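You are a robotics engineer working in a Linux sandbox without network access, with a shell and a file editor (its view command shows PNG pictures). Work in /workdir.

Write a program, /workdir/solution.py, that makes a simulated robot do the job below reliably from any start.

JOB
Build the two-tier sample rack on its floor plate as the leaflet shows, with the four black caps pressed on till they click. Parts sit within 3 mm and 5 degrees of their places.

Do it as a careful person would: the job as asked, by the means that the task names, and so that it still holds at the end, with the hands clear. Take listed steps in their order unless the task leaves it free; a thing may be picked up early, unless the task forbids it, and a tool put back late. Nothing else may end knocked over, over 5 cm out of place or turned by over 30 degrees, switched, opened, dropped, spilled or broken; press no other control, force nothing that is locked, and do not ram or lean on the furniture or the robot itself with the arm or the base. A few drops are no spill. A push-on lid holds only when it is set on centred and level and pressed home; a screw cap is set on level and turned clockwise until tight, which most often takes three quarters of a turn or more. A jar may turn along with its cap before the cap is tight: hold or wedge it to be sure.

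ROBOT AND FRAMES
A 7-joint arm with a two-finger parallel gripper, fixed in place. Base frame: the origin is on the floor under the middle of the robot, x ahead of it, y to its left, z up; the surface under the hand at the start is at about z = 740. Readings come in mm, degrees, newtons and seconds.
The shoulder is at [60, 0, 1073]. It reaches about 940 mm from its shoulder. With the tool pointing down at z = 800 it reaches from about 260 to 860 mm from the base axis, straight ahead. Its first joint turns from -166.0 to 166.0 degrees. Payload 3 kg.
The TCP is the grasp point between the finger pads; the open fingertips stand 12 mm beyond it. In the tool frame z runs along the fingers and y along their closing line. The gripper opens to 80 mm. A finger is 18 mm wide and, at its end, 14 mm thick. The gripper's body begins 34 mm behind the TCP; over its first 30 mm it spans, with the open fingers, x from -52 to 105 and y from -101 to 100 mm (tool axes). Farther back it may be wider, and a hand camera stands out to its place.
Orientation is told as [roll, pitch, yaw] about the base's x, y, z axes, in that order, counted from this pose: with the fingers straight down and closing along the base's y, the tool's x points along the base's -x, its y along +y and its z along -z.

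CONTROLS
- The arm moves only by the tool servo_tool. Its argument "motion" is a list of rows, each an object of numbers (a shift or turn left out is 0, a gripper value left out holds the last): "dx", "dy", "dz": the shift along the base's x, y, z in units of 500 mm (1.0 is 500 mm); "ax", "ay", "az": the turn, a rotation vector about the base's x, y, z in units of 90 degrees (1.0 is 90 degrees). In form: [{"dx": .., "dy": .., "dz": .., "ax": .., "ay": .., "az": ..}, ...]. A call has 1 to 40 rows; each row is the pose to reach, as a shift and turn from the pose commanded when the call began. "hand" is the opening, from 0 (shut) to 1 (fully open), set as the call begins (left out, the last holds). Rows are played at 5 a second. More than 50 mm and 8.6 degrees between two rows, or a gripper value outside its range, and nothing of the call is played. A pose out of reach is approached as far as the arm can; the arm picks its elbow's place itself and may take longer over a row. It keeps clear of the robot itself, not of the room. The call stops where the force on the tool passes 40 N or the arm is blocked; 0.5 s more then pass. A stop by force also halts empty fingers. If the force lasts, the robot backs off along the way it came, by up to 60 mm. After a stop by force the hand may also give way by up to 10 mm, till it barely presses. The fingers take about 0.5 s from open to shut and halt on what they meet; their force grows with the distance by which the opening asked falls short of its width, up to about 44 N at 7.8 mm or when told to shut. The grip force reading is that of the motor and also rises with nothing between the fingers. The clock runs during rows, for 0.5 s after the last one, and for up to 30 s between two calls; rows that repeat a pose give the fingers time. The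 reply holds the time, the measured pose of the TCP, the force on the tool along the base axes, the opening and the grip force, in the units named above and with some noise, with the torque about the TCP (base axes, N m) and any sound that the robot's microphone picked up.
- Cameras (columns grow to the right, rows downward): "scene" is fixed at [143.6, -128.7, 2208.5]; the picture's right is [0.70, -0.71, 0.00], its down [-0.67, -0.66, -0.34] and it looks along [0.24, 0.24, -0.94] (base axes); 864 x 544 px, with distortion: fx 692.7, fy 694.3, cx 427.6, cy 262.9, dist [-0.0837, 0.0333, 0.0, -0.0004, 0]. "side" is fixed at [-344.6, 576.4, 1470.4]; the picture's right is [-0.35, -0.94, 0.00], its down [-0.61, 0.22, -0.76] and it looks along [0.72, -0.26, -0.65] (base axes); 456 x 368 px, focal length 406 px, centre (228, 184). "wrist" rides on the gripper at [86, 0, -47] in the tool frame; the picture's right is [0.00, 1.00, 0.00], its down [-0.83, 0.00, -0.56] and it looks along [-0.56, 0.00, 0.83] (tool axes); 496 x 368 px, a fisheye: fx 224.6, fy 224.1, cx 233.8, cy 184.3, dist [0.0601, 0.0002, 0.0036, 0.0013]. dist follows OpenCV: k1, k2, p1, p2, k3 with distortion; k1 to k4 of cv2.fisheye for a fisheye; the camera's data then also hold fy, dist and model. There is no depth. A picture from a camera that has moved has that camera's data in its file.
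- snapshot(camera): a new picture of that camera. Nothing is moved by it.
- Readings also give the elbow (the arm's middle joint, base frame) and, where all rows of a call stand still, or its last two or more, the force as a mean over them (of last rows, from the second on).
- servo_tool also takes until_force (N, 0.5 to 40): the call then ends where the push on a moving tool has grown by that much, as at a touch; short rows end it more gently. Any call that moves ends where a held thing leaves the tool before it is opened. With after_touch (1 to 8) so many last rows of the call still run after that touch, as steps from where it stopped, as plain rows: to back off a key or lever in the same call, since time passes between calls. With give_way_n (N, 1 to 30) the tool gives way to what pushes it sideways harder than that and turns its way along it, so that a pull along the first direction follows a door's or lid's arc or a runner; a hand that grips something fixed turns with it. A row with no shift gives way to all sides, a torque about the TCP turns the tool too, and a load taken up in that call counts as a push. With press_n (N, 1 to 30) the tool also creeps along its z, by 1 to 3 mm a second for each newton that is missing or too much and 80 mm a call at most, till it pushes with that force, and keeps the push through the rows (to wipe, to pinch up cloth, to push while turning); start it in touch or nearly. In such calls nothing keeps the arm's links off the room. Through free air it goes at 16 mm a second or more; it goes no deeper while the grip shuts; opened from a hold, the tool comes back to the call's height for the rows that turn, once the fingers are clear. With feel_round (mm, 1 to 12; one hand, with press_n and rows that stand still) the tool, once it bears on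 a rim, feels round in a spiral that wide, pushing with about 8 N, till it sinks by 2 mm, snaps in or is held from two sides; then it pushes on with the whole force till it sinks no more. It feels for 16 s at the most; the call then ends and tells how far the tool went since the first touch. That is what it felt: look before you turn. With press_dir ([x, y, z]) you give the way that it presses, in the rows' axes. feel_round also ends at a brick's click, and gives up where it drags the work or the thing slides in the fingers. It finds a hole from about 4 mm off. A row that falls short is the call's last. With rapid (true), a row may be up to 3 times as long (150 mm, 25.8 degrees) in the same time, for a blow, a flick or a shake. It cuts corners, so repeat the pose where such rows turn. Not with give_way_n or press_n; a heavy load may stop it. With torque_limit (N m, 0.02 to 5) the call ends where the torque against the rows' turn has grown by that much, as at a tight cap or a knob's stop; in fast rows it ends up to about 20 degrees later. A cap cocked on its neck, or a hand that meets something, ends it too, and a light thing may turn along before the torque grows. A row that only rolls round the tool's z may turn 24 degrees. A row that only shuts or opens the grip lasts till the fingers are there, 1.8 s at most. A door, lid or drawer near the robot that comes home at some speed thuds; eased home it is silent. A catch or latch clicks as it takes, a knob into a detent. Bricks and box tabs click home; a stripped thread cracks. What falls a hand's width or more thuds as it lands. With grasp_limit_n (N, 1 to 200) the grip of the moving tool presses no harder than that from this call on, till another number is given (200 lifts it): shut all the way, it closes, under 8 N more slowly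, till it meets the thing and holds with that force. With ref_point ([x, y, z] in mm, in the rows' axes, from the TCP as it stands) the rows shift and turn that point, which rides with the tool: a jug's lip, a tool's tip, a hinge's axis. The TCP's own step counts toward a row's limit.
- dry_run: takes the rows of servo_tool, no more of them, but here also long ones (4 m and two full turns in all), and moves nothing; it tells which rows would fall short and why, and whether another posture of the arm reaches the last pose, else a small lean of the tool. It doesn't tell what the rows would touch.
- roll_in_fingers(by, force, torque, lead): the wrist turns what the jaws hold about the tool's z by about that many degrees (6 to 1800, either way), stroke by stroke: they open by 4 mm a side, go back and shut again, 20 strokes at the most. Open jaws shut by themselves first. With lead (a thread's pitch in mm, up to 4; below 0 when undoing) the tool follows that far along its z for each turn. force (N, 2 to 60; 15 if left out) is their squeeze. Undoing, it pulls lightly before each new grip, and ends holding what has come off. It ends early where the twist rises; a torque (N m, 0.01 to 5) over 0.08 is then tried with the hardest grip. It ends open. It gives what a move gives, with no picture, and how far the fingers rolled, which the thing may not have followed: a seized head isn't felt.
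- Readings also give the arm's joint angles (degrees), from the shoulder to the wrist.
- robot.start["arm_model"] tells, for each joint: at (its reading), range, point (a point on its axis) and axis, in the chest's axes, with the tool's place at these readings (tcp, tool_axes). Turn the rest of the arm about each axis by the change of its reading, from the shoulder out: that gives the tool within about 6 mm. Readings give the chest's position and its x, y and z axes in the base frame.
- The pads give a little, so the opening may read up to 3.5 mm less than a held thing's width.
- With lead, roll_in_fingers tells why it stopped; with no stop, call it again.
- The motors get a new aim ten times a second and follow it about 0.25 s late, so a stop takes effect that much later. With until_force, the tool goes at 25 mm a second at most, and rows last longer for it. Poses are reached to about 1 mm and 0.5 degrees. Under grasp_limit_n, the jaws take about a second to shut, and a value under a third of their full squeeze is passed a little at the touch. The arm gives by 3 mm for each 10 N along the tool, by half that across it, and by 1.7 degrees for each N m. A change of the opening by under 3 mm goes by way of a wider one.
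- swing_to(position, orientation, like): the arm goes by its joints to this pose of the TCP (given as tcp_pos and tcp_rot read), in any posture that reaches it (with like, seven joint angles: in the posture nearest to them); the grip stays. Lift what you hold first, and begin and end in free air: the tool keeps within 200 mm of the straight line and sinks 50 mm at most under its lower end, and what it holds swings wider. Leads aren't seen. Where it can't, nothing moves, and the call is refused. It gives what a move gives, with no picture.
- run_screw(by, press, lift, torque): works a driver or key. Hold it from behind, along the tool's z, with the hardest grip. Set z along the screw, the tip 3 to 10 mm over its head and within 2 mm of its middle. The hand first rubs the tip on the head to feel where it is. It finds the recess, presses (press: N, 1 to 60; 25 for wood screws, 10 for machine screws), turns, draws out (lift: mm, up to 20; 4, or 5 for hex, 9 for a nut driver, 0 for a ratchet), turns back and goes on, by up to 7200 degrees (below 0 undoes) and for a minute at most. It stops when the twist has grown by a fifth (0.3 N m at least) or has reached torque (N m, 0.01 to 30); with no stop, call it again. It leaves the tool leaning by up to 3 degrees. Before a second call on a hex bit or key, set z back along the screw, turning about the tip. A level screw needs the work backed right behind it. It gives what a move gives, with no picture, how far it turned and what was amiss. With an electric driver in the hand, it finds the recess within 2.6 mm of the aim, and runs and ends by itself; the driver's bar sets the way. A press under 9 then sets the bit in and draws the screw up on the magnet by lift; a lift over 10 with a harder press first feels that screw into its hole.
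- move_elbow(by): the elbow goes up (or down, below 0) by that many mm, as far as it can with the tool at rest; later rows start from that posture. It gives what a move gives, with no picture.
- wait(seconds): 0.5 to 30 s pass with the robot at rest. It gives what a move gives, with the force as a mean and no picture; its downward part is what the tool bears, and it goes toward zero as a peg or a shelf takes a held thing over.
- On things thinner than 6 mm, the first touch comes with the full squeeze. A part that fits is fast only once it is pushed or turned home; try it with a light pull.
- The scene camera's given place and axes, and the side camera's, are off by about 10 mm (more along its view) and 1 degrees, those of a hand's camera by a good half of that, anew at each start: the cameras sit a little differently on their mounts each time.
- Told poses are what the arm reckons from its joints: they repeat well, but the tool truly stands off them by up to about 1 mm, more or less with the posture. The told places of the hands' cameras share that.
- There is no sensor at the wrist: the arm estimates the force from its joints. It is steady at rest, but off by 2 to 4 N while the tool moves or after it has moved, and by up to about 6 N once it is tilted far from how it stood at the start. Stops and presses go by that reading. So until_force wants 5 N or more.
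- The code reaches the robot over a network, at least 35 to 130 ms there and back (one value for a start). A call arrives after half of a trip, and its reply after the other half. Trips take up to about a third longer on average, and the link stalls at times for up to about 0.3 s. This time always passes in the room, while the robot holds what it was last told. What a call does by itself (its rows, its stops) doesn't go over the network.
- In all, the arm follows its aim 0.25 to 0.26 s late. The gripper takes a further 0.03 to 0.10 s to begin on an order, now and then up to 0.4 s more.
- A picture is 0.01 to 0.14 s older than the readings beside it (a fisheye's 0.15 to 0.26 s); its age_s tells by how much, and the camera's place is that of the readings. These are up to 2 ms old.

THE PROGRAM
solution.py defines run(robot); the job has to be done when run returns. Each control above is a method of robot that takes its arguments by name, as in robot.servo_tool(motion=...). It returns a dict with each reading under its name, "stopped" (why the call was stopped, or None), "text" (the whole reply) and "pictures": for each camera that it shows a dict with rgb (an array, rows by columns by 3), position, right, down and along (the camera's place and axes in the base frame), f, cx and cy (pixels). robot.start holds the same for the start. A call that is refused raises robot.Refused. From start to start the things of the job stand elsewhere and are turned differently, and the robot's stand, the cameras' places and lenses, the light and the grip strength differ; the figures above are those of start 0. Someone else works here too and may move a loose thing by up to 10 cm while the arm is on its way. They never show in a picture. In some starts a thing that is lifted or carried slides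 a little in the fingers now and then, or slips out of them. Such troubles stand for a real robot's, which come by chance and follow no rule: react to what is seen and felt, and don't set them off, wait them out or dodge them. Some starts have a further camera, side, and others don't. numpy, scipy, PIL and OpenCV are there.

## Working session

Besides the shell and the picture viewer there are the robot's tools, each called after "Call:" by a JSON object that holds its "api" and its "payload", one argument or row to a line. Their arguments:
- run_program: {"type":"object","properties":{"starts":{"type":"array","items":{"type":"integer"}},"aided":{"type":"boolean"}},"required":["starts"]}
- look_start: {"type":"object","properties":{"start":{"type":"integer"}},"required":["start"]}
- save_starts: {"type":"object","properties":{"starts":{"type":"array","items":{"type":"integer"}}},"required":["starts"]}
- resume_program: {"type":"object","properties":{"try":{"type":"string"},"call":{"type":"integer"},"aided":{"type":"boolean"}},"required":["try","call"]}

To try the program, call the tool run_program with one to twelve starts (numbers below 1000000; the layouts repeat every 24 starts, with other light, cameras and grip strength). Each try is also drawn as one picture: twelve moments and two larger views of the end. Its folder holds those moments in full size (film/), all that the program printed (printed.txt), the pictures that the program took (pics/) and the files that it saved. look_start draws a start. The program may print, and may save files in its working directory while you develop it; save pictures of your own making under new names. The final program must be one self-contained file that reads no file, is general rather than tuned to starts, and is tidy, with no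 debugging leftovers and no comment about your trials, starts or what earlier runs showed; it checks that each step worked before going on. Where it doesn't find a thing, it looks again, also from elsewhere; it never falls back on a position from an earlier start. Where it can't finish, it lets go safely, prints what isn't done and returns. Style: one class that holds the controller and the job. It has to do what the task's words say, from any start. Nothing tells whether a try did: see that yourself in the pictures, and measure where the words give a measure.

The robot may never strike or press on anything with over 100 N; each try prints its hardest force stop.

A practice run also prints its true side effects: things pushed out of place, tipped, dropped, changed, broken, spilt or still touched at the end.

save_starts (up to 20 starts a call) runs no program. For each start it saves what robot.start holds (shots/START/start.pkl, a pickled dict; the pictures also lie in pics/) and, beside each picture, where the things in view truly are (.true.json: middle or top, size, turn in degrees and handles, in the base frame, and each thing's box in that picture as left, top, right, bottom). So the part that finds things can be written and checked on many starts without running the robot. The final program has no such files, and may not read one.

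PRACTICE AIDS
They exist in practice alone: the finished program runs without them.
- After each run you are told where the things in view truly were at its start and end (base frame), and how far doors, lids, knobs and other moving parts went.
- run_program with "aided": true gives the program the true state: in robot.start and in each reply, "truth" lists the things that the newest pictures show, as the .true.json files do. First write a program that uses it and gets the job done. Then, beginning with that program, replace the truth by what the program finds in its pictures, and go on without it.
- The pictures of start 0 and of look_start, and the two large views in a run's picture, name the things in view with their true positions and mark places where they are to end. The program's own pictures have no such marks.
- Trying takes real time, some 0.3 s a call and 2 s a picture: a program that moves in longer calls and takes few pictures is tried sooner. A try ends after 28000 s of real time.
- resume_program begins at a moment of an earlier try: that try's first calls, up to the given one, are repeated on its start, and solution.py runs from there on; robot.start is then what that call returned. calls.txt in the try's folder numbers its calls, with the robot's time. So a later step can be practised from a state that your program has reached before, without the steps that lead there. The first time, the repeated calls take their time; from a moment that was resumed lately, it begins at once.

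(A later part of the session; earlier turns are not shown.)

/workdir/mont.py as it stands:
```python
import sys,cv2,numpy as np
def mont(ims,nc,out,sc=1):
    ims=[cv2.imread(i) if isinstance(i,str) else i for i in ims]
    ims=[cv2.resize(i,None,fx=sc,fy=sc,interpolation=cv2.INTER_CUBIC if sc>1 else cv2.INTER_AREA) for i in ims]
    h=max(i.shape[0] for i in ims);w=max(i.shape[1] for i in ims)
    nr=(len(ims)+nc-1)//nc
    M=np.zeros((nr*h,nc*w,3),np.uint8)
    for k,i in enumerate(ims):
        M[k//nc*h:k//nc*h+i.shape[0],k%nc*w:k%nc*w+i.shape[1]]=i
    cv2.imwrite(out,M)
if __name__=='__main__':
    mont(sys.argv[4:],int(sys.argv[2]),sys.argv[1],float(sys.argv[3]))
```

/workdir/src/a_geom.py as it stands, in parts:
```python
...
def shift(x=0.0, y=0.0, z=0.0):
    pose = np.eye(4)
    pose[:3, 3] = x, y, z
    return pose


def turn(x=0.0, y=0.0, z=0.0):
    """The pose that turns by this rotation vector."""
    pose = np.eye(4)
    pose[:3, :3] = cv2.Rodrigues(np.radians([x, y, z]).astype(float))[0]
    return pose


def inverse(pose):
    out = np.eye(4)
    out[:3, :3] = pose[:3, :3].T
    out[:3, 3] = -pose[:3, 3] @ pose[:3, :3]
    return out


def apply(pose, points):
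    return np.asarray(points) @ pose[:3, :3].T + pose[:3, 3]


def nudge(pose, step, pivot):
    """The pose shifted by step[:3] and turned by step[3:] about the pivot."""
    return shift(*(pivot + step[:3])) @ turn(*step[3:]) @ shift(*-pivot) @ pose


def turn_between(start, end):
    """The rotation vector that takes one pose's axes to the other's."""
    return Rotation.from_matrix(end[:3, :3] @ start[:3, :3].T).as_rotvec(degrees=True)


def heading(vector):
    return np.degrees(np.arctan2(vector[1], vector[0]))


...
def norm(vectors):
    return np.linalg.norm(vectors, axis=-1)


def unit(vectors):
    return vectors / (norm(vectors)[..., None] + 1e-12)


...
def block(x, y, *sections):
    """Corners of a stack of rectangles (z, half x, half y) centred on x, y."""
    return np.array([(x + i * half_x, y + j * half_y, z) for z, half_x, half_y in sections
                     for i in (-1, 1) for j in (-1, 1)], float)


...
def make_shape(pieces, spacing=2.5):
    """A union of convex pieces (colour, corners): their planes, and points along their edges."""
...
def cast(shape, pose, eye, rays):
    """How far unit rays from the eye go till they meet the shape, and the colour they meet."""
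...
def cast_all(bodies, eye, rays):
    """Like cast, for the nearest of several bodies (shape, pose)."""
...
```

View /workdir/v/a.png

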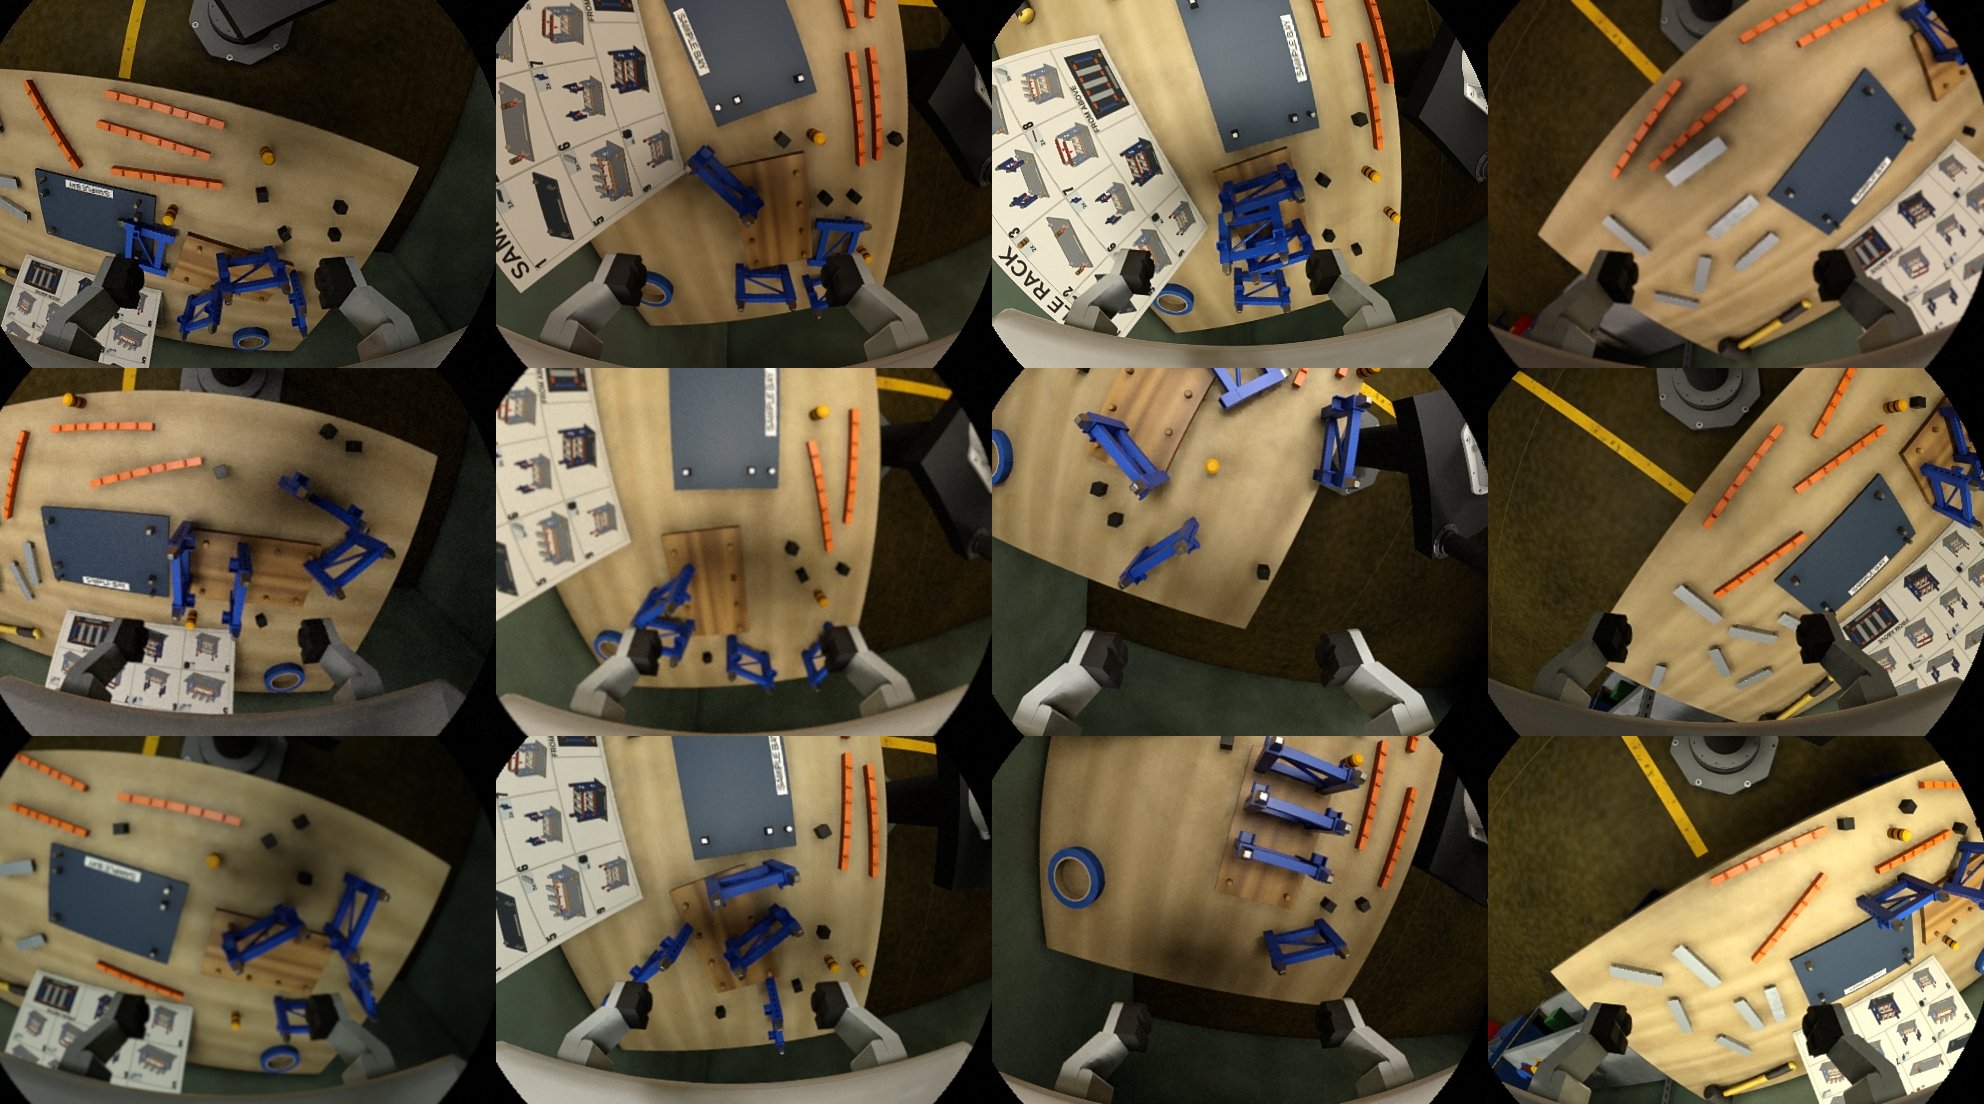

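```bash
cd /workdir
cat > src/b_parts.py <<'E'
# ---------------------------------------------------------------- the kit and the hand

BENCH, BLUE, ORANGE, YELLOW, BLACK, GREY, SLATE, WHITE, WOOD, STEEL = range(10)
BENCH_Z = 740.0
PLATE_TOP = 6.0
POST_X, POST_Y, RACK_Y, PIN_Y = 110.0, 50.0, 15.0, -67.0
TIER, POCKET_FLOOR, SLOT_PITCH = 100.0, 68.0, 58.0
CAP_HEIGHT = 24.0


def spigot(x, y, z):
    return STEEL, block(x, y, (z, 6, 6), (z + 14, 6, 6), (z + 20, 3.5, 3.5))


def plate_pieces():
    pieces = [(SLATE, box((-140, 140), (-85, 85), (0, PLATE_TOP))),
              (WHITE, box((-55, 55), (-79, -61), (PLATE_TOP, PLATE_TOP + 0.3)))]
    for x in (-POST_X, POST_X):
        pieces += [spigot(x, RACK_Y + y, PLATE_TOP) for y in (-POST_Y, POST_Y)]
        pieces.append((STEEL, rod(x, PIN_Y, (PLATE_TOP, 5), (33, 5), sides=8)))
    return pieces


def frame_pieces():
    """An end frame stands on z = 0 with its posts along y and its pockets toward +x."""
    brace = apply(shift(0, 0, 56) @ turn(-60.7), rod(0, 0, (-47, 2.5), (47, 2.5), sides=6))
    pieces = [(BLUE, brace)] + [(BLUE, box((-6, 6), (-42, 42), z)) for z in ((16.5, 30.5), (82, 96))]
    for y in (-POST_Y, POST_Y):
        pieces += [(BLUE, block(0, y, (0, 8.8, 8.8), (TIER, 8.8, 8.8))), spigot(0, y, TIER),
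                   (BLUE, box((8.5, 22), (y - 9.5, y + 9.5), (65, POCKET_FLOOR)))]
        pieces += [(BLUE, box((8.5, 22), (y + 7 * side, y + 9.5 * side), (67, 79))) for side in (-1, 1)]
    return pieces


def beam_pieces():
    ribs = [slot * SLOT_PITCH + side for slot in (-1, 0, 1) for side in (-17, 17)]
    return [(ORANGE, block(0, 0, (0, 97, 5), (3, 100, 6), (18, 100, 6)))] + [
        (ORANGE, block(x, 0, (17.5, 2, 5), (23, 0.7, 3.5))) for x in ribs]


def bar_pieces():
    return [(GREY, box((-13, 13), (-56, 56), (15.8, 16))), (STEEL, box((-12.9, 12.9), (-55.9, 55.9), (13.5, 15.8))),
            (STEEL, box((-12, 12), (-42, 42), (0, 13.5)))]


def bollard_pieces():
    bands = [(YELLOW, 0, 12), (BLACK, 12, 18), (YELLOW, 18, 29), (BLACK, 29, 35)]
    return [(colour, rod(0, 0, (low, 10), (high, 10))) for colour, low, high in bands] + [
        (YELLOW, rod(0, 0, (35, 10), (43, 10), (46, 7)))]


SHAPES = {
    'plate': make_shape(plate_pieces(), 4), 'frame': make_shape(frame_pieces(), 3),
    'beam': make_shape(beam_pieces(), 2), 'bar': make_shape(bar_pieces(), 2),
    'bollard': make_shape(bollard_pieces(), 2),
    'cap': make_shape([(BLACK, box((-9, 9), (-9, 9), (0, CAP_HEIGHT)))], 1.5),
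}


@lru_cache(maxsize=None)
def hand_shape(opening):
    """The gripper and its camera in the tool frame."""
    pieces = [block(0, 0, (-34, 18, 101), (-70, 28, 104), (-100, 32, 104)), box((-52, -20), (-14, 14), (-100, -38)),
              box((72, 106), (-14, 14), (-75, -42)), box((0, 100), (-8, 8), (-125, -62)),
              rod(0, 0, (-100, 50), (-290, 60), sides=8)]
    for side in (-1, 1):
        inner = side * opening / 2
        pieces += [box((-9, 9), (inner, inner + side * 14.5), (-7, 12)),
                   np.vstack([box((-9, 9), (inner + side * 9, inner + side * 15), [-7]),
                              box((-11, 11), (inner + side * 9, inner + side * 26.5), (-34, -26))])]
    return make_shape([(STEEL, piece) for piece in pieces], 6)


E
cat > src/c_view.py <<'E'
# ---------------------------------------------------------------- pictures

def camera_pose(picture):
    left, _, right = np.linalg.svd(np.array([picture['right'], picture['down'], picture['along']], float).T)
    pose = shift(*picture['position'])
    pose[:3, :3] = left @ right
    return pose


def make_lens(picture):
    """The camera's lens, as a table of the radius in the picture against the angle off its axis."""
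    k = np.r_[picture.get('dist', []), np.zeros(5)]
    if picture.get('model') == 'fisheye':
        angles = np.linspace(0, 1.4, 700)
        radii = angles * np.polyval([k[3], k[2], k[1], k[0], 1], angles ** 2)
    else:
        angles = np.linspace(0, 1.0, 700)
        radii = np.tan(angles) * np.polyval([k[4], k[1], k[0], 1], np.tan(angles) ** 2)
    lens = SimpleNamespace(angles=angles, radii=radii, centre=np.array([picture['cx'], picture['cy']]),
                           focal=np.array([picture['f'], picture.get('fy', picture['f'])]))
    flat = (np.dstack(np.indices(picture['rgb'].shape[:2])[::-1]) - lens.centre) / lens.focal
    off_axis = np.interp(norm(flat), radii, angles)
    lens.rays = np.dstack([unit(flat) * np.sin(off_axis)[..., None], np.cos(off_axis)])
    lens.field = off_axis < 1.03
    return lens


def project(view, points):
    local = (points - view.pose[:3, 3]) @ view.pose[:3, :3]
    across = np.hypot(local[:, 0], local[:, 1]) + 1e-9
    radius = np.interp(np.arctan2(across, local[:, 2]), view.lens.angles, view.lens.radii)
    return local[:, :2] * (radius / across)[:, None] * view.lens.focal + view.lens.centre


def sample(image, pixels):
    """The image's values at these pixels; 0 outside it."""
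    count = pixels[..., 0].size
    grid = np.zeros(((count // 256 + 1) * 256, 2), np.float32)
    grid[:count] = pixels.reshape(-1, 2)
    values = cv2.remap(image, grid.reshape(-1, 256, 2), None, cv2.INTER_LINEAR)
    return values.reshape(len(grid), -1)[:count].reshape(pixels.shape[:-1] + image.shape[2:])


def ramp(values, zero, one):
    return np.clip((values - zero) / (one - zero), 0, 1)


def clear_of_hand(lens, camera_in_tool, opening, margin):
    """The pixels that neither the fingers nor the gripper's body cover."""
    rays = lens.rays[::2, ::2]
    depth, _ = cast(hand_shape(round(opening)), inverse(camera_in_tool), np.zeros(3), rays.reshape(-1, 3))
    covered = (np.isfinite(depth) & (depth > 30)).reshape(rays.shape[:2]).astype(np.uint8)
    covered = cv2.resize(covered, lens.field.shape[::-1], interpolation=cv2.INTER_NEAREST)
    return cv2.dilate(covered, np.ones((2 * margin + 1,) * 2, np.uint8)) == 0


def make_view(picture, lens, pose, clear):
    valid = cv2.erode((lens.field & clear).astype(np.uint8), np.ones((5, 5), np.uint8), borderValue=0)
    rgb = cv2.GaussianBlur(np.asarray(picture['rgb'], np.float32), (0, 0), 0.6)
    return SimpleNamespace(lens=lens, pose=pose, rgb=rgb, valid=valid.astype(np.float32), colours=classify(rgb, valid > 0))


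E
cat > src/d_colour.py <<'E'
def classify(rgb, valid):
    """For each colour of the kit, how well each pixel matches it (0 to 1), with the bench as the reference."""
    red, green, blue = np.log(rgb + 8).transpose(2, 0, 1)
    warm, cool = red - green, blue - green
    bench = valid & (warm > 0) & (warm < 0.4) & (cool > -0.7) & (cool < -0.22) & (rgb[..., 1] > 85) & (rgb[..., 0] < 250)
    reference = [np.median(a[bench]) for a in (warm, cool, green)] if bench.sum() > 2000 else [0.17, -0.4, 5.1]
    warm, cool, light = warm - reference[0] + 0.17, cool - reference[1] - 0.4, green - reference[2]
    classify.f=np.dstack([warm,cool,light])
    match = np.zeros((STEEL + 1,) + valid.shape, np.float32)
    match[SLATE] = np.maximum(ramp(cool - warm, -0.1, 0.2)*ramp(cool,0.6,0.45), ramp(light,-1.0,-1.4))
    match[WHITE] = ramp(light,-0.5,-0.2)
    return match


E
cat > src/e_fit.py <<'E'
# ---------------------------------------------------------------- fitting shapes to pictures

def outline(view, shape, pose, others):
    """The points where the shape's coloured pieces end in this view, unless something hides them."""
    eye, axes = view.pose[:3, 3], pose[:3, :3]
    sight = shape.points - apply(inverse(pose), eye)
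    facing = [np.einsum('ij,ij->i', face, sight) for face in shape.faces]
    index = np.flatnonzero((facing[0] * facing[1] < 0) & (shape.colours[shape.piece] != STEEL))
    index = index[sample(view.valid, project(view, apply(pose, shape.points[index]))) > 0.99]
    points, along = apply(pose, shape.points[index]), shape.along[index] @ axes.T
    outward = unit(np.cross(along, points - eye))
    outward *= np.sign(np.einsum('ij,ij->i', outward @ axes, shape.faces[0][index] + shape.faces[1][index]))[:, None]
    colours, depth = shape.colours[shape.piece[index]], norm(points - eye)
    pixel = (depth / view.lens.focal[0])[:, None]
    rays = np.vstack([unit(points + outward * pixel * step - eye) for step in (0.15, 2.5)])
    met, met_colour = (a.reshape(2, -1) for a in cast_all([(shape, pose)] + others, eye, rays))
    keep = (met > depth - 4).all(0) & (met_colour != colours).all(0)
    points, along, outward = points[keep], along[keep], outward[keep]
    pixels = project(view, points)
    tangents = (project(view, points + 0.1 * along) - pixels) * 10
    normals = unit(tangents[:, ::-1] * (1, -1))
    scale = np.einsum('ij,ij->i', project(view, points + 0.1 * outward) - pixels, normals) * 10
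    return SimpleNamespace(points=points, pixels=pixels, normals=normals * np.sign(scale)[:, None],
                           gain=outward * abs(scale)[:, None], colours=colours[keep],
                           share=np.minimum(norm(tangents), 1.5))


def match_edges(view, shape, pose, others, reach):
    """The outline, with the offset (pixels) to the picture's best edge for each point and the trust in it."""
    line = outline(view, shape, pose, others)
    steps = np.arange(-reach - 2, reach + 2.1, 0.5)
    grid = line.pixels[:, None] + line.normals[:, None] * steps[:, None]
    sideways = line.normals[:, None, ::-1] * (1, -1)
    rgb = sum(sample(view.rgb, grid + sideways * k) for k in (-1, 0, 1)) / 3
    own = np.zeros(grid.shape[:2])
    for colour in set(line.colours):
        own[line.colours == colour] = sample(view.colours[colour], grid[line.colours == colour])
    slope = norm(rgb[:, 4:-2] - rgb[:, 2:-4])
    before, peak, after = slope[:, :-2], slope[:, 1:-1], slope[:, 2:]
    seen = sample(view.valid, grid[:, 4:-4])
    trust = ramp(own[:, :-8] - 0.8 * own[:, 8:], 0.05, 0.5) * ramp(peak, 2, 8) * (peak >= before) * (peak > after) * seen
    best = np.arange(len(grid)), (trust * np.sqrt(peak) * np.exp(-0.7 * (steps[4:-4] / reach) ** 2)).argmax(1)
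    fraction = (before[best] - after[best]) / np.minimum(before[best] - 2 * peak[best] + after[best], -1e-6) / 2
    line.offset, line.trust = steps[4:-4][best[1]] + 0.5 * np.clip(fraction, -1, 1), trust[best]
    return line


def edge_rows(line, pivot, axes):
    """How each offset changes with a shift along and a turn about these axes through the pivot."""
    return np.hstack([line.gain @ axes, np.radians(np.cross(line.points - pivot, line.gain) @ axes)])


def solve_edges(rows, lines, reach, drift, slack):
    """The step that best cancels the offsets, ignoring stray edges and keeping drift + step within its slack."""
    offsets = np.concatenate([line.offset for line in lines])
    trust = np.concatenate([line.trust * line.share for line in lines])
    step, stiffness = np.zeros(rows.shape[1]), 1 / np.square(slack)
    for width in (0.8, 0.4, 0.25, 0.25):
        weighted = rows.T * trust / (1 + ((offsets - rows @ step) / (width * reach)) ** 2) ** 2
        step = np.linalg.solve(weighted @ rows + np.diag(stiffness), weighted @ offsets - stiffness * drift)
    return step


def support(lines):
    """The share of the outlines that lies on edges of the pictures."""
    found = sum((line.share * line.trust * ramp(abs(line.offset), 1.8, 0.8)).sum() for line in lines)
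    return found / (sum(line.share.sum() for line in lines) + 4)


def fit(views, shape, start, slack, others=(), reaches=(6, 4, 3, 2, 2), axes=np.eye(3), pivot=None):
    """The pose near start at which the shape's outline lies on the views' edges, and its support.

    slack tells how far it may be expected to shift along and turn about the axes.
    """
    pivot = apply(start, shape.middle) if pivot is None else pivot
    pose, drift, others = start, np.zeros(6), list(others)
    for reach in reaches:
        lines = [match_edges(view, shape, pose, others, reach) for view in views]
        rows = np.vstack([edge_rows(line, pivot + axes @ drift[:3], axes) for line in lines])
        drift += solve_edges(rows, lines, reach, drift, slack)
        pose = nudge(start, np.r_[axes @ drift[:3], axes @ drift[3:]], pivot)
    return pose, support([match_edges(view, shape, pose, others, 2) for view in views])


def fit_mount(views, bodies, reaches):
    """Fits the camera's error on its mount along with the level poses of the bodies (shape, pose).

    The views are corrected. Gives the correction and the poses.
    """
    count = len(bodies)
    slack = np.r_[8, 8, 8, 1, 1, 1, np.tile([30, 30, 0.05, 0.01, 0.01, 5], count)]
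    drift, correction, bodies = np.zeros(len(slack)), np.eye(4), list(bodies)
    for reach in reaches:
        lines, rows = [], []
        for (number, (shape, pose)), view in product(enumerate(bodies), views):
            lines.append(match_edges(view, shape, pose, bodies[:number] + bodies[number + 1:], reach))
            rows.append(np.zeros((len(lines[-1].points), len(slack))))
            rows[-1][:, :6] = -edge_rows(lines[-1], view.pose[:3, 3], view.pose[:3, :3])
            rows[-1][:, 6 * number + 6:6 * number + 12] = edge_rows(lines[-1], pose[:3, 3], np.eye(3))
        step = solve_edges(np.vstack(rows), lines, reach, drift, slack)
        drift += step
        change = shift(*step[:3]) @ turn(*step[3:6])
        correction = correction @ change
        for view in views:
            view.pose = view.pose @ change
        bodies = [(shape, nudge(pose, own, pose[:3, 3])) for (shape, pose), own in zip(bodies, step[6:].reshape(-1, 6))]
    return correction, [pose for _, pose in bodies]


E
cat > dev.py <<'E'
import glob,pickle,time,sys
for f in sorted(glob.glob('/workdir/src/*.py')): exec(compile(open(f).read(),f,'exec'))
from mont import mont
np.set_printoptions(suppress=True,precision=2,linewidth=170)
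def toolpose(r):
    T=shift(*r['tcp_pos']);T[:3,:3]=Rotation.from_euler('xyz',r['tcp_rot'],degrees=True).as_matrix()@np.diag([-1.,1,-1]);return T
KIND={'rack floor plate':'plate','end frame':'frame','rack beam':'beam','deck bar':'bar','guard bollard':'bollard'}
def tpose(t):
    k=KIND[t['name']];return k,shift(*t['centre'][:2],t['foot_top_z'][0])@turn(0,0,t['yaw'])@shift(*-SHAPES[k].middle[:2])
def load(s):
    S=pickle.load(open(f'/workdir/runs/005_start{s}/shots.pkl','rb'))
    lens=make_lens(S[1][1]['pictures']['wrist']);V=[]
    for tag,r,l in S[1:]:
        p=r['pictures']['wrist'];C=camera_pose(p)
        v=make_view(p,lens,C,clear_of_hand(lens,inverse(toolpose(l))@C,80,14));v.tag=tag;v.raw=p['rgb'];v.f=getattr(classify,'f',None);v.tool=toolpose(l);v.told=C;V.append(v)
    return S,V
def draw(v,bodies,k=2,match=True):
    im=cv2.resize(np.clip(v.rgb[:,:,::-1]*(0.6+0.4*v.valid[...,None]),0,255).astype(np.uint8),None,fx=k,fy=k,interpolation=cv2.INTER_CUBIC)
    for i,(s,p) in enumerate(bodies):
        l=match_edges(v,s,p,bodies[:i]+bodies[i+1:],2)
        for q,t,o in zip(l.pixels,l.trust,l.offset):
            cv2.circle(im,tuple(np.round(((q+.5)*k-.5)*8).astype(int)),6,(0,255,0) if t>.5 and abs(o)<1.2 else (255,0,255),-1,cv2.LINE_AA,3)
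    return im
STARTS=[28,29,30,31,32,33,35,36,39,40,43,46]
E
cat > t1.py <<'E'
from dev import *
out={}
for s in STARTS:
    S,V=load(s);T=S[0][1]['truth'];k,P=tpose(T[0]);t0=time.time()
    c,(P2,)=fit_mount(V,[(SHAPES['plate'],P)],(14,10,6,4,3,2,2,2))
    L=[match_edges(v,SHAPES['plate'],P2,[],2) for v in V]
    loc=np.vstack([apply(inverse(P2),l.points) for l in L]);mm=np.concatenate([l.offset/norm(l.gain) for l in L]);tr=np.concatenate([l.trust for l in L])>.5
    g=lambda m:np.median(mm[m&tr])
    x,y,z=loc.T
    print(s,c[:3,3],turn_between(np.eye(4),c),(P2-P)[:3,3],'%.2f'%support(L),np.array([g((abs(x)>139)&(z>5)),g((abs(x)>139)&(z<1)),g((abs(y)>84)&(z>5)),g((abs(y)>84)&(z<1)),g((abs(abs(x)-55)<.01)&(abs(y)<80)),g(abs(y+79)<.01),g(abs(y+61)<.01)]),'%.2f %.1fs'%(np.median(abs(mm[tr])),time.time()-t0))
    out[s]=(c,P2)
pickle.dump(out,open('cal.pkl','wb'))
M=np.array([inverse(v.tool)@v.told for v in V]);print(M.mean(0).round(4).tolist(),M.std(0)[:3].round(4).tolist())
E
python3 t1.py
```

```text
28 [ 1.8  -0.74  7.34] [-0.03  0.43  0.22] [-1.05 -0.54  0.03] 0.74 [ 0.07  0.26  0.14  0.16 -0.05 -0.12 -0.68] 0.47 0.3s
29 [-0.8   2.05  9.64] [-0.13 -0.4  -0.09] [-0.85 -0.36  0.01] 0.78 [ 0.02  0.49 -0.02  0.21  0.12  0.53 -1.79] 0.40 0.2s
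30 [-1.54 -2.48 -7.26] [-0.3  -0.28  0.08] [-1.24  1.74  0.01] 0.74 [ 0.05  0.24  0.11  0.23  0.16  0.08 -0.95] 0.57 0.3s
31 [-1.62  2.51  8.99] [-0.06  0.26  0.26] [-0.12 -0.59  0.02] 0.68 [ 0.05 -0.58 -0.01  0.19  0.62  0.14 -0.7 ] 0.48 0.3s
32 [ 5.42 -5.28 -7.87] [-0.97  0.51  0.41] [-0.16  0.31  0.02] 0.71 [ 0.14  0.12  0.08  0.45  0.57  0.81 -1.24] 0.53 0.3s
33 [-6.32 -7.13 -1.32] [-0.47  0.18  0.39] [-0.35 -0.35  0.01] 0.60 [ 0.01  0.11 -0.05 -0.15  0.37  0.48 -0.4 ] 0.52 0.2s
35 [ 1.43  0.65 17.91] [0.33 0.62 0.4 ] [-0.27  0.66  0.02] 0.68 [ 0.04  0.01 -0.06  0.23  0.48  0.35 -1.52] 0.41 0.2s
36 [2.76 2.23 2.82] [-0.31  0.48  0.18] [ 1.46 -0.27  0.02] 0.72 [ 0.21  0.3   0.03  0.22  0.16  0.4  -1.45] 0.54 0.3s
39 [ 3.24 -4.57 -3.58] [0.31 0.21 0.24] [-0.19  0.08  0.01] 0.71 [-0.09 -0.16 -0.08 -0.49  0.71  0.69 -0.22] 0.50 0.3s
40 [-0.32  1.04 -1.95] [-0.08 -0.19 -0.01] [0.16 0.51 0.01] 0.77 [ 0.11  0.11  0.04 -0.04  0.21  0.14 -0.52] 0.53 0.3s
43 [-4.01 -5.82  4.14] [-0.05  0.47  0.61] [ 0.12 -0.64  0.02] 0.76 [ 0.05  0.16 -0.05 -0.09  0.3   0.34 -1.36] 0.42 0.3s
46 [ 1.61 -4.82  9.77] [-0.28  0.35  0.05] [ 0.16 -0.31  0.01] 0.64 [-0.07 -0.17  0.03  0.32  0.28  0.55 -1.73] 0.50 0.2s
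[[0.0008, -0.8269, -0.5623, 85.8559], [1.0, 0.0005, 0.0006, 0.1071], [-0.0002, -0.5623, 0.8269, -47.7062], [0.0, 0.0, 0.0, 1.0]] [[0.0006, 0.0003, 0.0004, 0.2097], [0.0, 0.0007, 0.0005, 0.1855], [0.0006, 0.0004, 0.0003, 0.1961]]
```

```bash
cd /workdir; cat >> dev.py <<'E'
def loadc(s):
    S,V=load(s);c,P=pickle.load(open('/workdir/cal.pkl','rb'))[s]
    for v in V: v.pose=v.told@c
    return S,V,P
def grid_on(im,ur,vr,k,st):
    o=im.copy()
    us=range(int(np.ceil(ur[0]/st))*st,int(ur[1]),st);vs=range(int(np.ceil(vr[0]/st))*st,int(vr[1]),st)
    for a in us: x=int(round((a-ur[0])*k));cv2.line(o,(x,0),(x,im.shape[0]),(0,255,0),1)
    for a in vs: y=int(round((vr[1]-a)*k));cv2.line(o,(0,y),(im.shape[1],y),(0,255,0),1)
    im=cv2.addWeighted(im,.75,o,.25,0)
    for a in us: cv2.putText(im,str(a),(int((a-ur[0])*k)-8,12),0,.35,(255,255,255),1)
    for a in vs: cv2.putText(im,str(a),(0,int((vr[1]-a)*k)+3),0,.35,(255,255,255),1)
    return im
def ortho(VT,fn,ur,vr,k,st,g=1):
    U,W=np.meshgrid(np.arange(ur[0],ur[1],1/k),np.arange(vr[1],vr[0],-1/k))
    P=np.stack([np.broadcast_to(a,U.shape) for a in fn(U,W)],-1).reshape(-1,3);acc=0;n=1e-6
    for v,T in VT:
        px=project(v,apply(T,P));w=sample(v.valid,px)[:,None];acc=acc+sample(v.raw.astype(np.float32),px)*w;n=n+w
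    return grid_on((255*(acc/n/255)**g).reshape(*U.shape,3)[:,:,::-1].astype(np.uint8).copy(),ur,vr,k,st)
def pad(ims,ax):
    m=max(i.shape[1-ax] for i in ims)
    return np.concatenate([np.pad(i,((0,m-i.shape[0]) if ax else (0,4),(0,4) if ax else (0,m-i.shape[1]),(0,0))) for i in ims],ax)
E
cat > t2.py <<'E'
from dev import *
VT=[]
for s in [29,30,31,36,40,43]:
    S,V,P=loadc(s)
    for v in V: v.colours=None;v.f=None;v.rgb=None
    VT+=[(v,P) for v in V if v.tag=='plate']+[(v,P@np.diag([-1,1,1,1])) for v in V if v.tag=='plate']
a=[ortho(VT,lambda u,v:(u,v,6),(40,145),(-90,-20),6,5,.6)]
for z in (26,33): a.append(ortho(VT,lambda u,v:(u,v,z),(95,125),(-80,-20),8,5,.5))
for z in (6,26): a.append(ortho(VT,lambda u,v:(u,v,z),(95,125),(50,90),8,5,.5))
S=pickle.load(open('runs/004_start20/shots.pkl','rb'));lens=make_lens(S[0][1]['pictures']['wrist']);V=[]
for tag,r,l in S[:8]+[S[i] for i in (19,20,21,30,31,41)]:
    p=r['pictures']['wrist'];C=camera_pose(p);v=make_view(p,lens,C,clear_of_hand(lens,inverse(toolpose(l))@C,l['width'],14));v.raw=p['rgb'];V.append(v)
c,(P,)=fit_mount(V,[(SHAPES['plate'],shift(529,-82,740)@turn(0,0,-91))],(14,10,6,4,3,2,2,2));print(c[:3,3],P[:3,3])
b=[]
for i in (5,7,8,9,10):
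  Pi,_=fit([V[i]],SHAPES['plate'],P,[1,1,1,.1,.1,.1],reaches=(3,2,2))
  for y in (-67,-35):
    e=apply(inverse(Pi),V[i].pose[:3,3])-[110,y,0];T=Pi@shift(110,y,0)@turn(0,0,heading(e))
    b.append(ortho([(V[i],T)],lambda u,v:(0,u,v),(-11,11),(-6,46),8,5,.5))
  print(i,e,heading(e))
cv2.imwrite('v/a.png',pad([pad(a,1),pad(b,1)],0))
E
python3 t2.py
```

```text
[-6.08 -4.94  4.51] [528.54 -82.03 740.  ]
5 [ 82.97  -0.22 120.78] -0.1496723865540852
7 [-13.25 -81.77 120.95] -99.20713620978474
8 [ 72.87 -75.94 123.7 ] -46.18316982467056
9 [ 72.63 -75.52  78.47] -46.116501221361
10 [ 73.11 -76.25  53.87] -46.2061787353625
```

View /workdir/v/a.png

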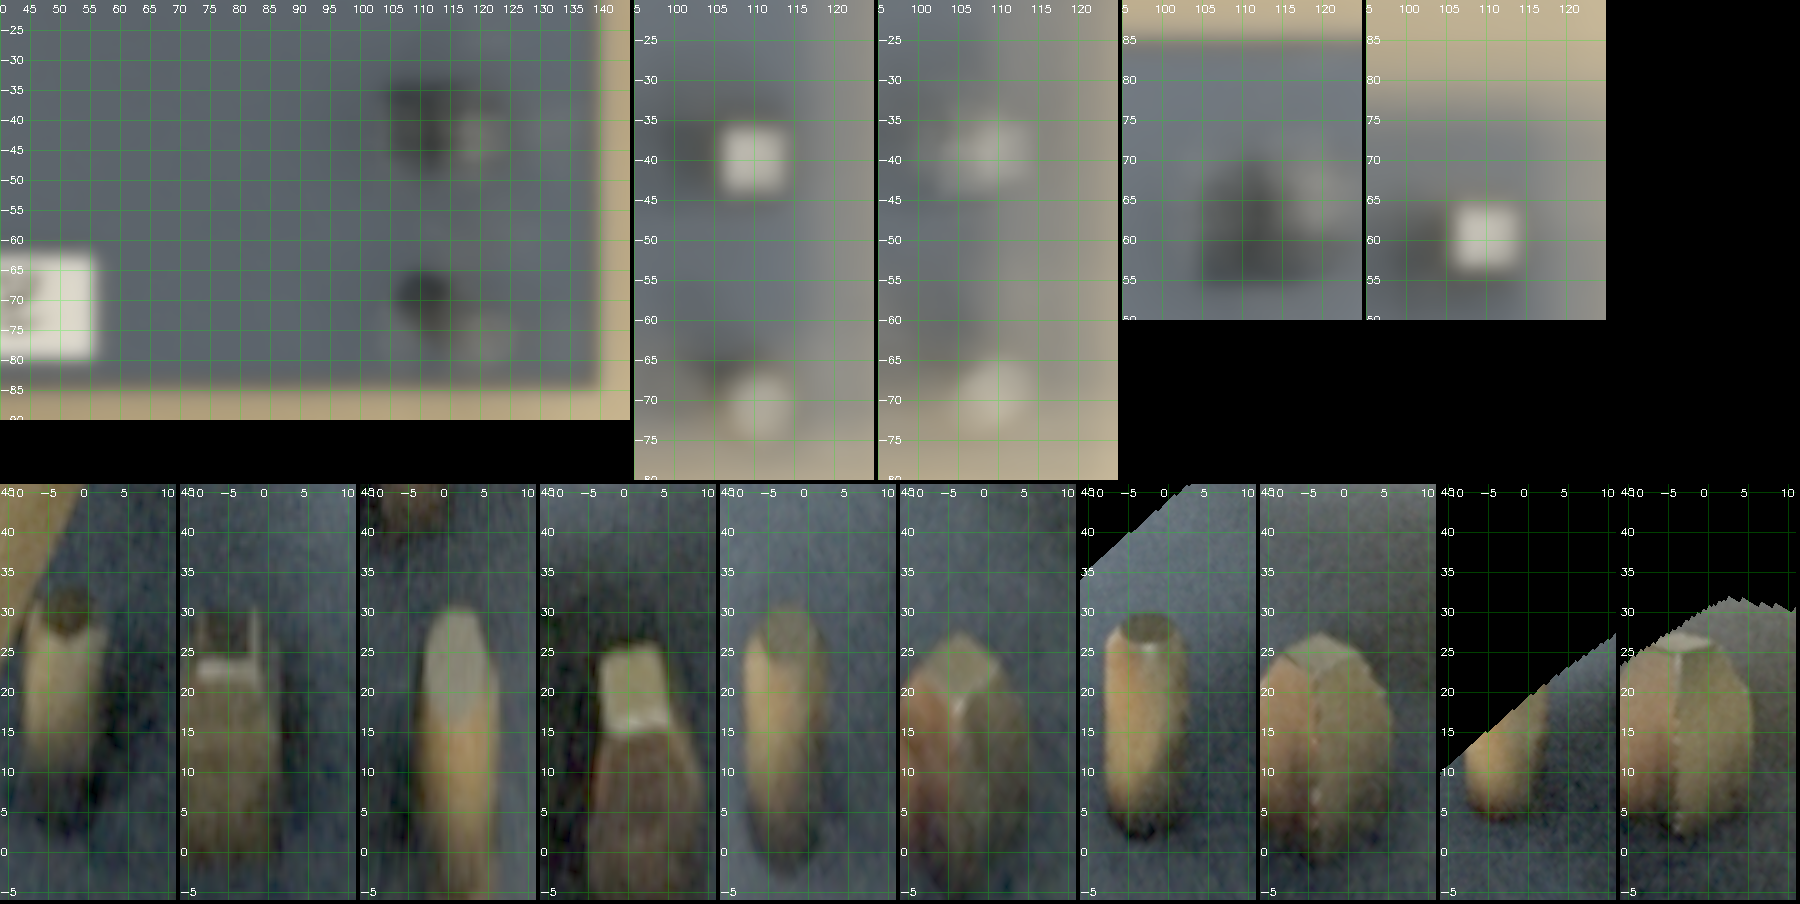

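```bash
cd /workdir; sed -i 's/^PLATE_TOP = 6.0/PLATE_TOP = 8.0/; s/110.0, 50.0, 15.0, -67.0/110.0, 50.0, 10.0, -70.0/; s/box((-55, 55), (-79, -61)/box((-56, 56), (-80, -62)/' src/b_parts.py; python3 t1.py | head -12
cat > t3.py <<'E'
from dev import *
D={}
for s in STARTS:
    S,V,P=loadc(s);T=S[-1][1]['truth']
    B=[(SHAPES['plate'],P)]+[(SHAPES[tpose(t)[0]],tpose(t)[1]) for t in T[1:] if t['tilt']<1]
    blob=make_shape([(STEEL,box((-70,70),(-70,70),(-70,70)))],100)
    B+=[(blob,shift(*t['centre'])) for t in T if t['tilt']>=1]
    for v in V:
        rays=v.lens.rays[::2,::2].reshape(-1,3)@v.pose[:3,:3].T
        d,c=cast_all(B,v.pose[:3,3],rays)
        g=apply(inverse(P),v.pose[:3,3]+rays*((740-v.pose[2,3])/rays[:,2])[:,None])
        c[(c<0)&(abs(g[:,0])<170)&(abs(g[:,1])<125)&(rays[:,2]<0)]=0
        c=c.reshape(184,248)
        for k in range(8):
            m=(cv2.erode((c==k).astype(np.uint8),np.ones((3,3)) if k!=0 else np.ones((5,5)))>0)&(v.valid[::2,::2]>0)
            f=v.f[::2,::2][m]
            D.setdefault(k,[]).append(f[np.random.permutation(len(f))[:300]])
D={k:np.vstack(v) for k,v in D.items()};pickle.dump(D,open('col.pkl','wb'))
names='BENCH BLUE ORANGE YELLOW BLACK GREY SLATE WHITE'.split()
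cols=[(60,160,60),(255,0,0),(0,80,255),(0,200,220),(0,0,0),(200,0,200),(200,160,0),(150,150,150)]
A=np.full((800,650,3),255,np.uint8);Bm=np.full((800,800,3),255,np.uint8)
pts=[]
for k,f in D.items():
    print(names[k],len(f),*[np.percentile(a,[1,10,50,90,99]) for a in f.T]);pts+=[(k,p) for p in f[np.random.permutation(len(f))[:6000]]]
for i in np.random.permutation(len(pts)):
    k,(w,c,l)=pts[i];cv2.circle(A,(int(275+w*200),int(350-c*160)),1,cols[k],-1);cv2.circle(Bm,(int(400+(c-w)*300),int(150-l*200)),1,cols[k],-1)
for a in np.arange(-3,3,.5):
    for im,x,y in((A,275+a*200,350-a*160),(Bm,400+a*300,150-a*200)):
        cv2.line(im,(int(x),0),(int(x),800),(200,200,200));cv2.line(im,(0,int(y)),(800,int(y)),(200,200,200));cv2.putText(im,str(a),(int(x),12),0,.4,(0,0,0));cv2.putText(im,str(a),(0,int(y)),0,.4,(0,0,0))
cv2.imwrite('v/a.png',np.hstack([A,Bm]))
E
python3 t3.py
```

```text
28 [1.81 0.34 5.78] [0.05 0.43 0.17] [-1.02 -0.27  0.02] 0.76 [ 0.   -0.4  -0.09 -0.29   nan   nan   nan] 0.40 0.2s
29 [-1.11  1.84  7.66] [-0.26 -0.38 -0.26] [-0.93 -0.29  0.02] 0.87 [ 0.04  0.04 -0.01 -0.11   nan   nan   nan] 0.31 0.2s
30 [-1.33 -1.26 -8.71] [-0.22 -0.27  0.05] [-1.23  1.94  0.01] 0.77 [-0.19 -0.32 -0.04 -0.53   nan   nan   nan] 0.55 0.3s
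31 [-1.76  4.19  7.15] [0.1  0.28 0.21] [-0.7  -0.54  0.03] 0.74 [-0.03 -0.48 -0.08 -0.78   nan   nan   nan] 0.42 0.2s
32 [ 5.73 -4.01 -9.49] [-0.88  0.46  0.38] [-0.34  0.19  0.02] 0.76 [-0.03 -0.2  -0.01 -0.13   nan   nan   nan] 0.37 0.3s
33 [-6.21 -6.12 -3.5 ] [-0.46  0.13  0.38] [-0.06 -0.06  0.01] 0.64 [ 0.03 -0.43 -0.11 -0.27   nan   nan   nan] 0.43 0.2s
35 [ 1.58  1.2  15.8 ] [0.36 0.59 0.38] [-0.28  0.46  0.02] 0.73 [ 0.04 -0.4  -0.08 -0.19   nan   nan   nan] 0.36 0.2s
36 [3.83 3.09 0.99] [-0.27  0.34  0.17] [ 0.85 -0.3   0.02] 0.75 [ 0.05  0.   -0.01 -0.31   nan   nan   nan] 0.39 0.2s
39 [ 3.73 -2.96 -5.54] [0.42 0.15 0.2 ] [0.02 0.09 0.01] 0.72 [-0.07 -0.58 -0.13 -0.75   nan   nan   nan] 0.36 0.3s
40 [-0.12  3.44 -3.41] [ 0.1  -0.2  -0.03] [0.61 0.62 0.02] 0.84 [ 0.12 -0.41 -0.11 -0.5    nan   nan   nan] 0.45 0.2s
43 [-3.81 -6.07  2.18] [-0.2   0.45  0.54] [-0.08 -0.56  0.02] 0.80 [ 0.03 -0.33 -0.06 -0.39   nan   nan   nan] 0.33 0.3s
46 [ 2.26 -5.09  7.77] [-0.38  0.23  0.1 ] [ 0.12 -0.2   0.01] 0.71 [-0.06 -0.37 -0.05 -0.4    nan   nan   nan] 0.45 0.2s
BENCH 58883 [0.13 0.14 0.16 0.19 0.23] [-0.54 -0.44 -0.38 -0.35 -0.32] [-0.8  -0.32  0.06  0.22  0.35]
BLUE 32273 [-0.85 -0.67 -0.37 -0.01  0.21] [0.03 0.38 0.7  0.9  1.08] [-2.46 -1.87 -1.28 -0.6  -0.05]
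ORANGE 62312 [0.38 0.55 0.74 1.04 1.22] [-1.71 -1.38 -0.95 -0.57 -0.38] [-2.05 -1.39 -0.43 -0.06  0.13]
YELLOW 3927 [0.18 0.3  0.38 0.46 0.66] [-2.97 -2.51 -2.   -1.41 -0.92] [-1.42 -0.6  -0.05  0.23  0.31]
numpy/_core/fromnumeric.py:3860: RuntimeWarning: Mean of empty slice.
  return _methods._mean(a, axis=axis, dtype=dtype,
numpy/_core/_methods.py:144: RuntimeWarning: invalid value encountered in scalar divide
  ret = ret.dtype.type(ret / rcount)
Traceback (most recent call last):
  File "/workdir/t3.py", line 24, in <module>
    print(names[k],len(f),*[np.percentile(a,[1,10,50,90,99]) for a in f.T]);pts+=[(k,p) for p in f[np.random.permutation(len(f))[:6000]]]
                            ~~~~~~~~~~~~~^^^^^^^^^^^^^^^^^^^
IndexError: index -1 is out of bounds for axis 0 with size 0
```

View /workdir/v/a.png

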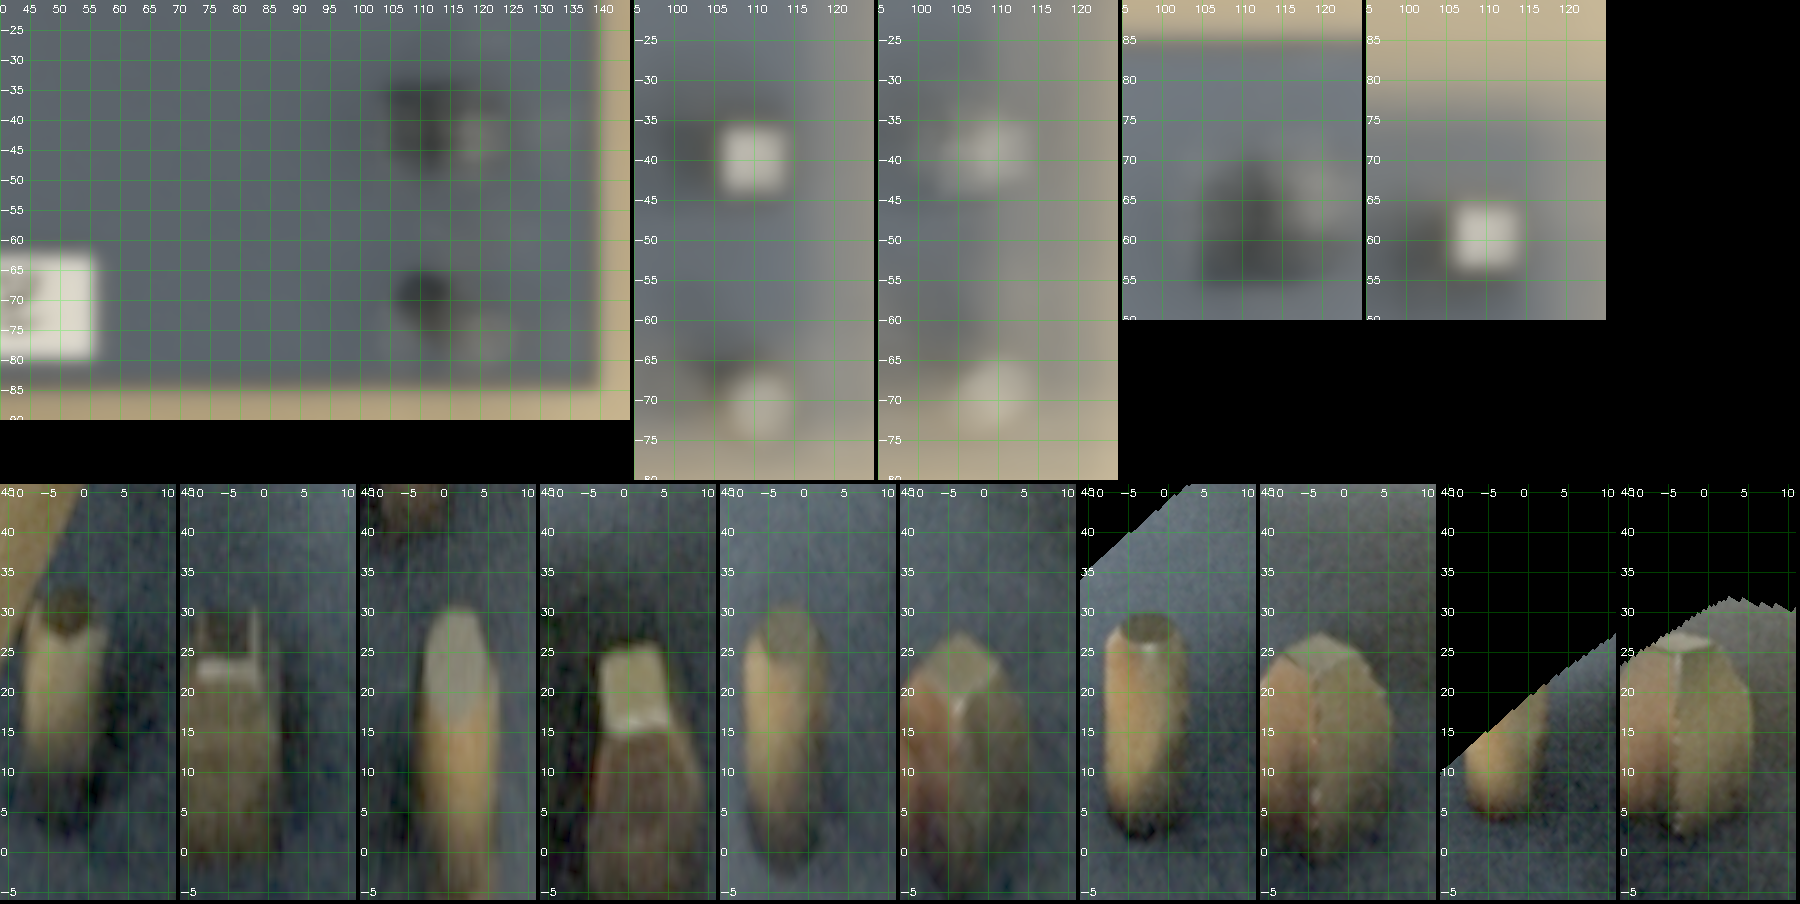

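```bash
cd /workdir; sed -i 's/^D={k:np.vstack(v) for k,v in D.items()}/D={k:np.vstack(v) for k,v in D.items() if k!=4}/' t3.py; python3 t3.py | tail -3
```

```text
GREY 38478 [-0.01 -0.    0.01  0.03  0.05] [-0.13 -0.09 -0.07 -0.05 -0.02] [-0.28  0.02  0.18  0.43  0.62]
SLATE 66379 [-0.19 -0.16 -0.13 -0.06 -0.02] [-0.01  0.03  0.09  0.13  0.15] [-1.81 -1.08 -0.66 -0.44 -0.24]
WHITE 20029 [0.02 0.03 0.05 0.06 0.09] [-0.26 -0.19 -0.14 -0.09 -0.04] [-0.96 -0.42  0.12  0.43  0.63]
```

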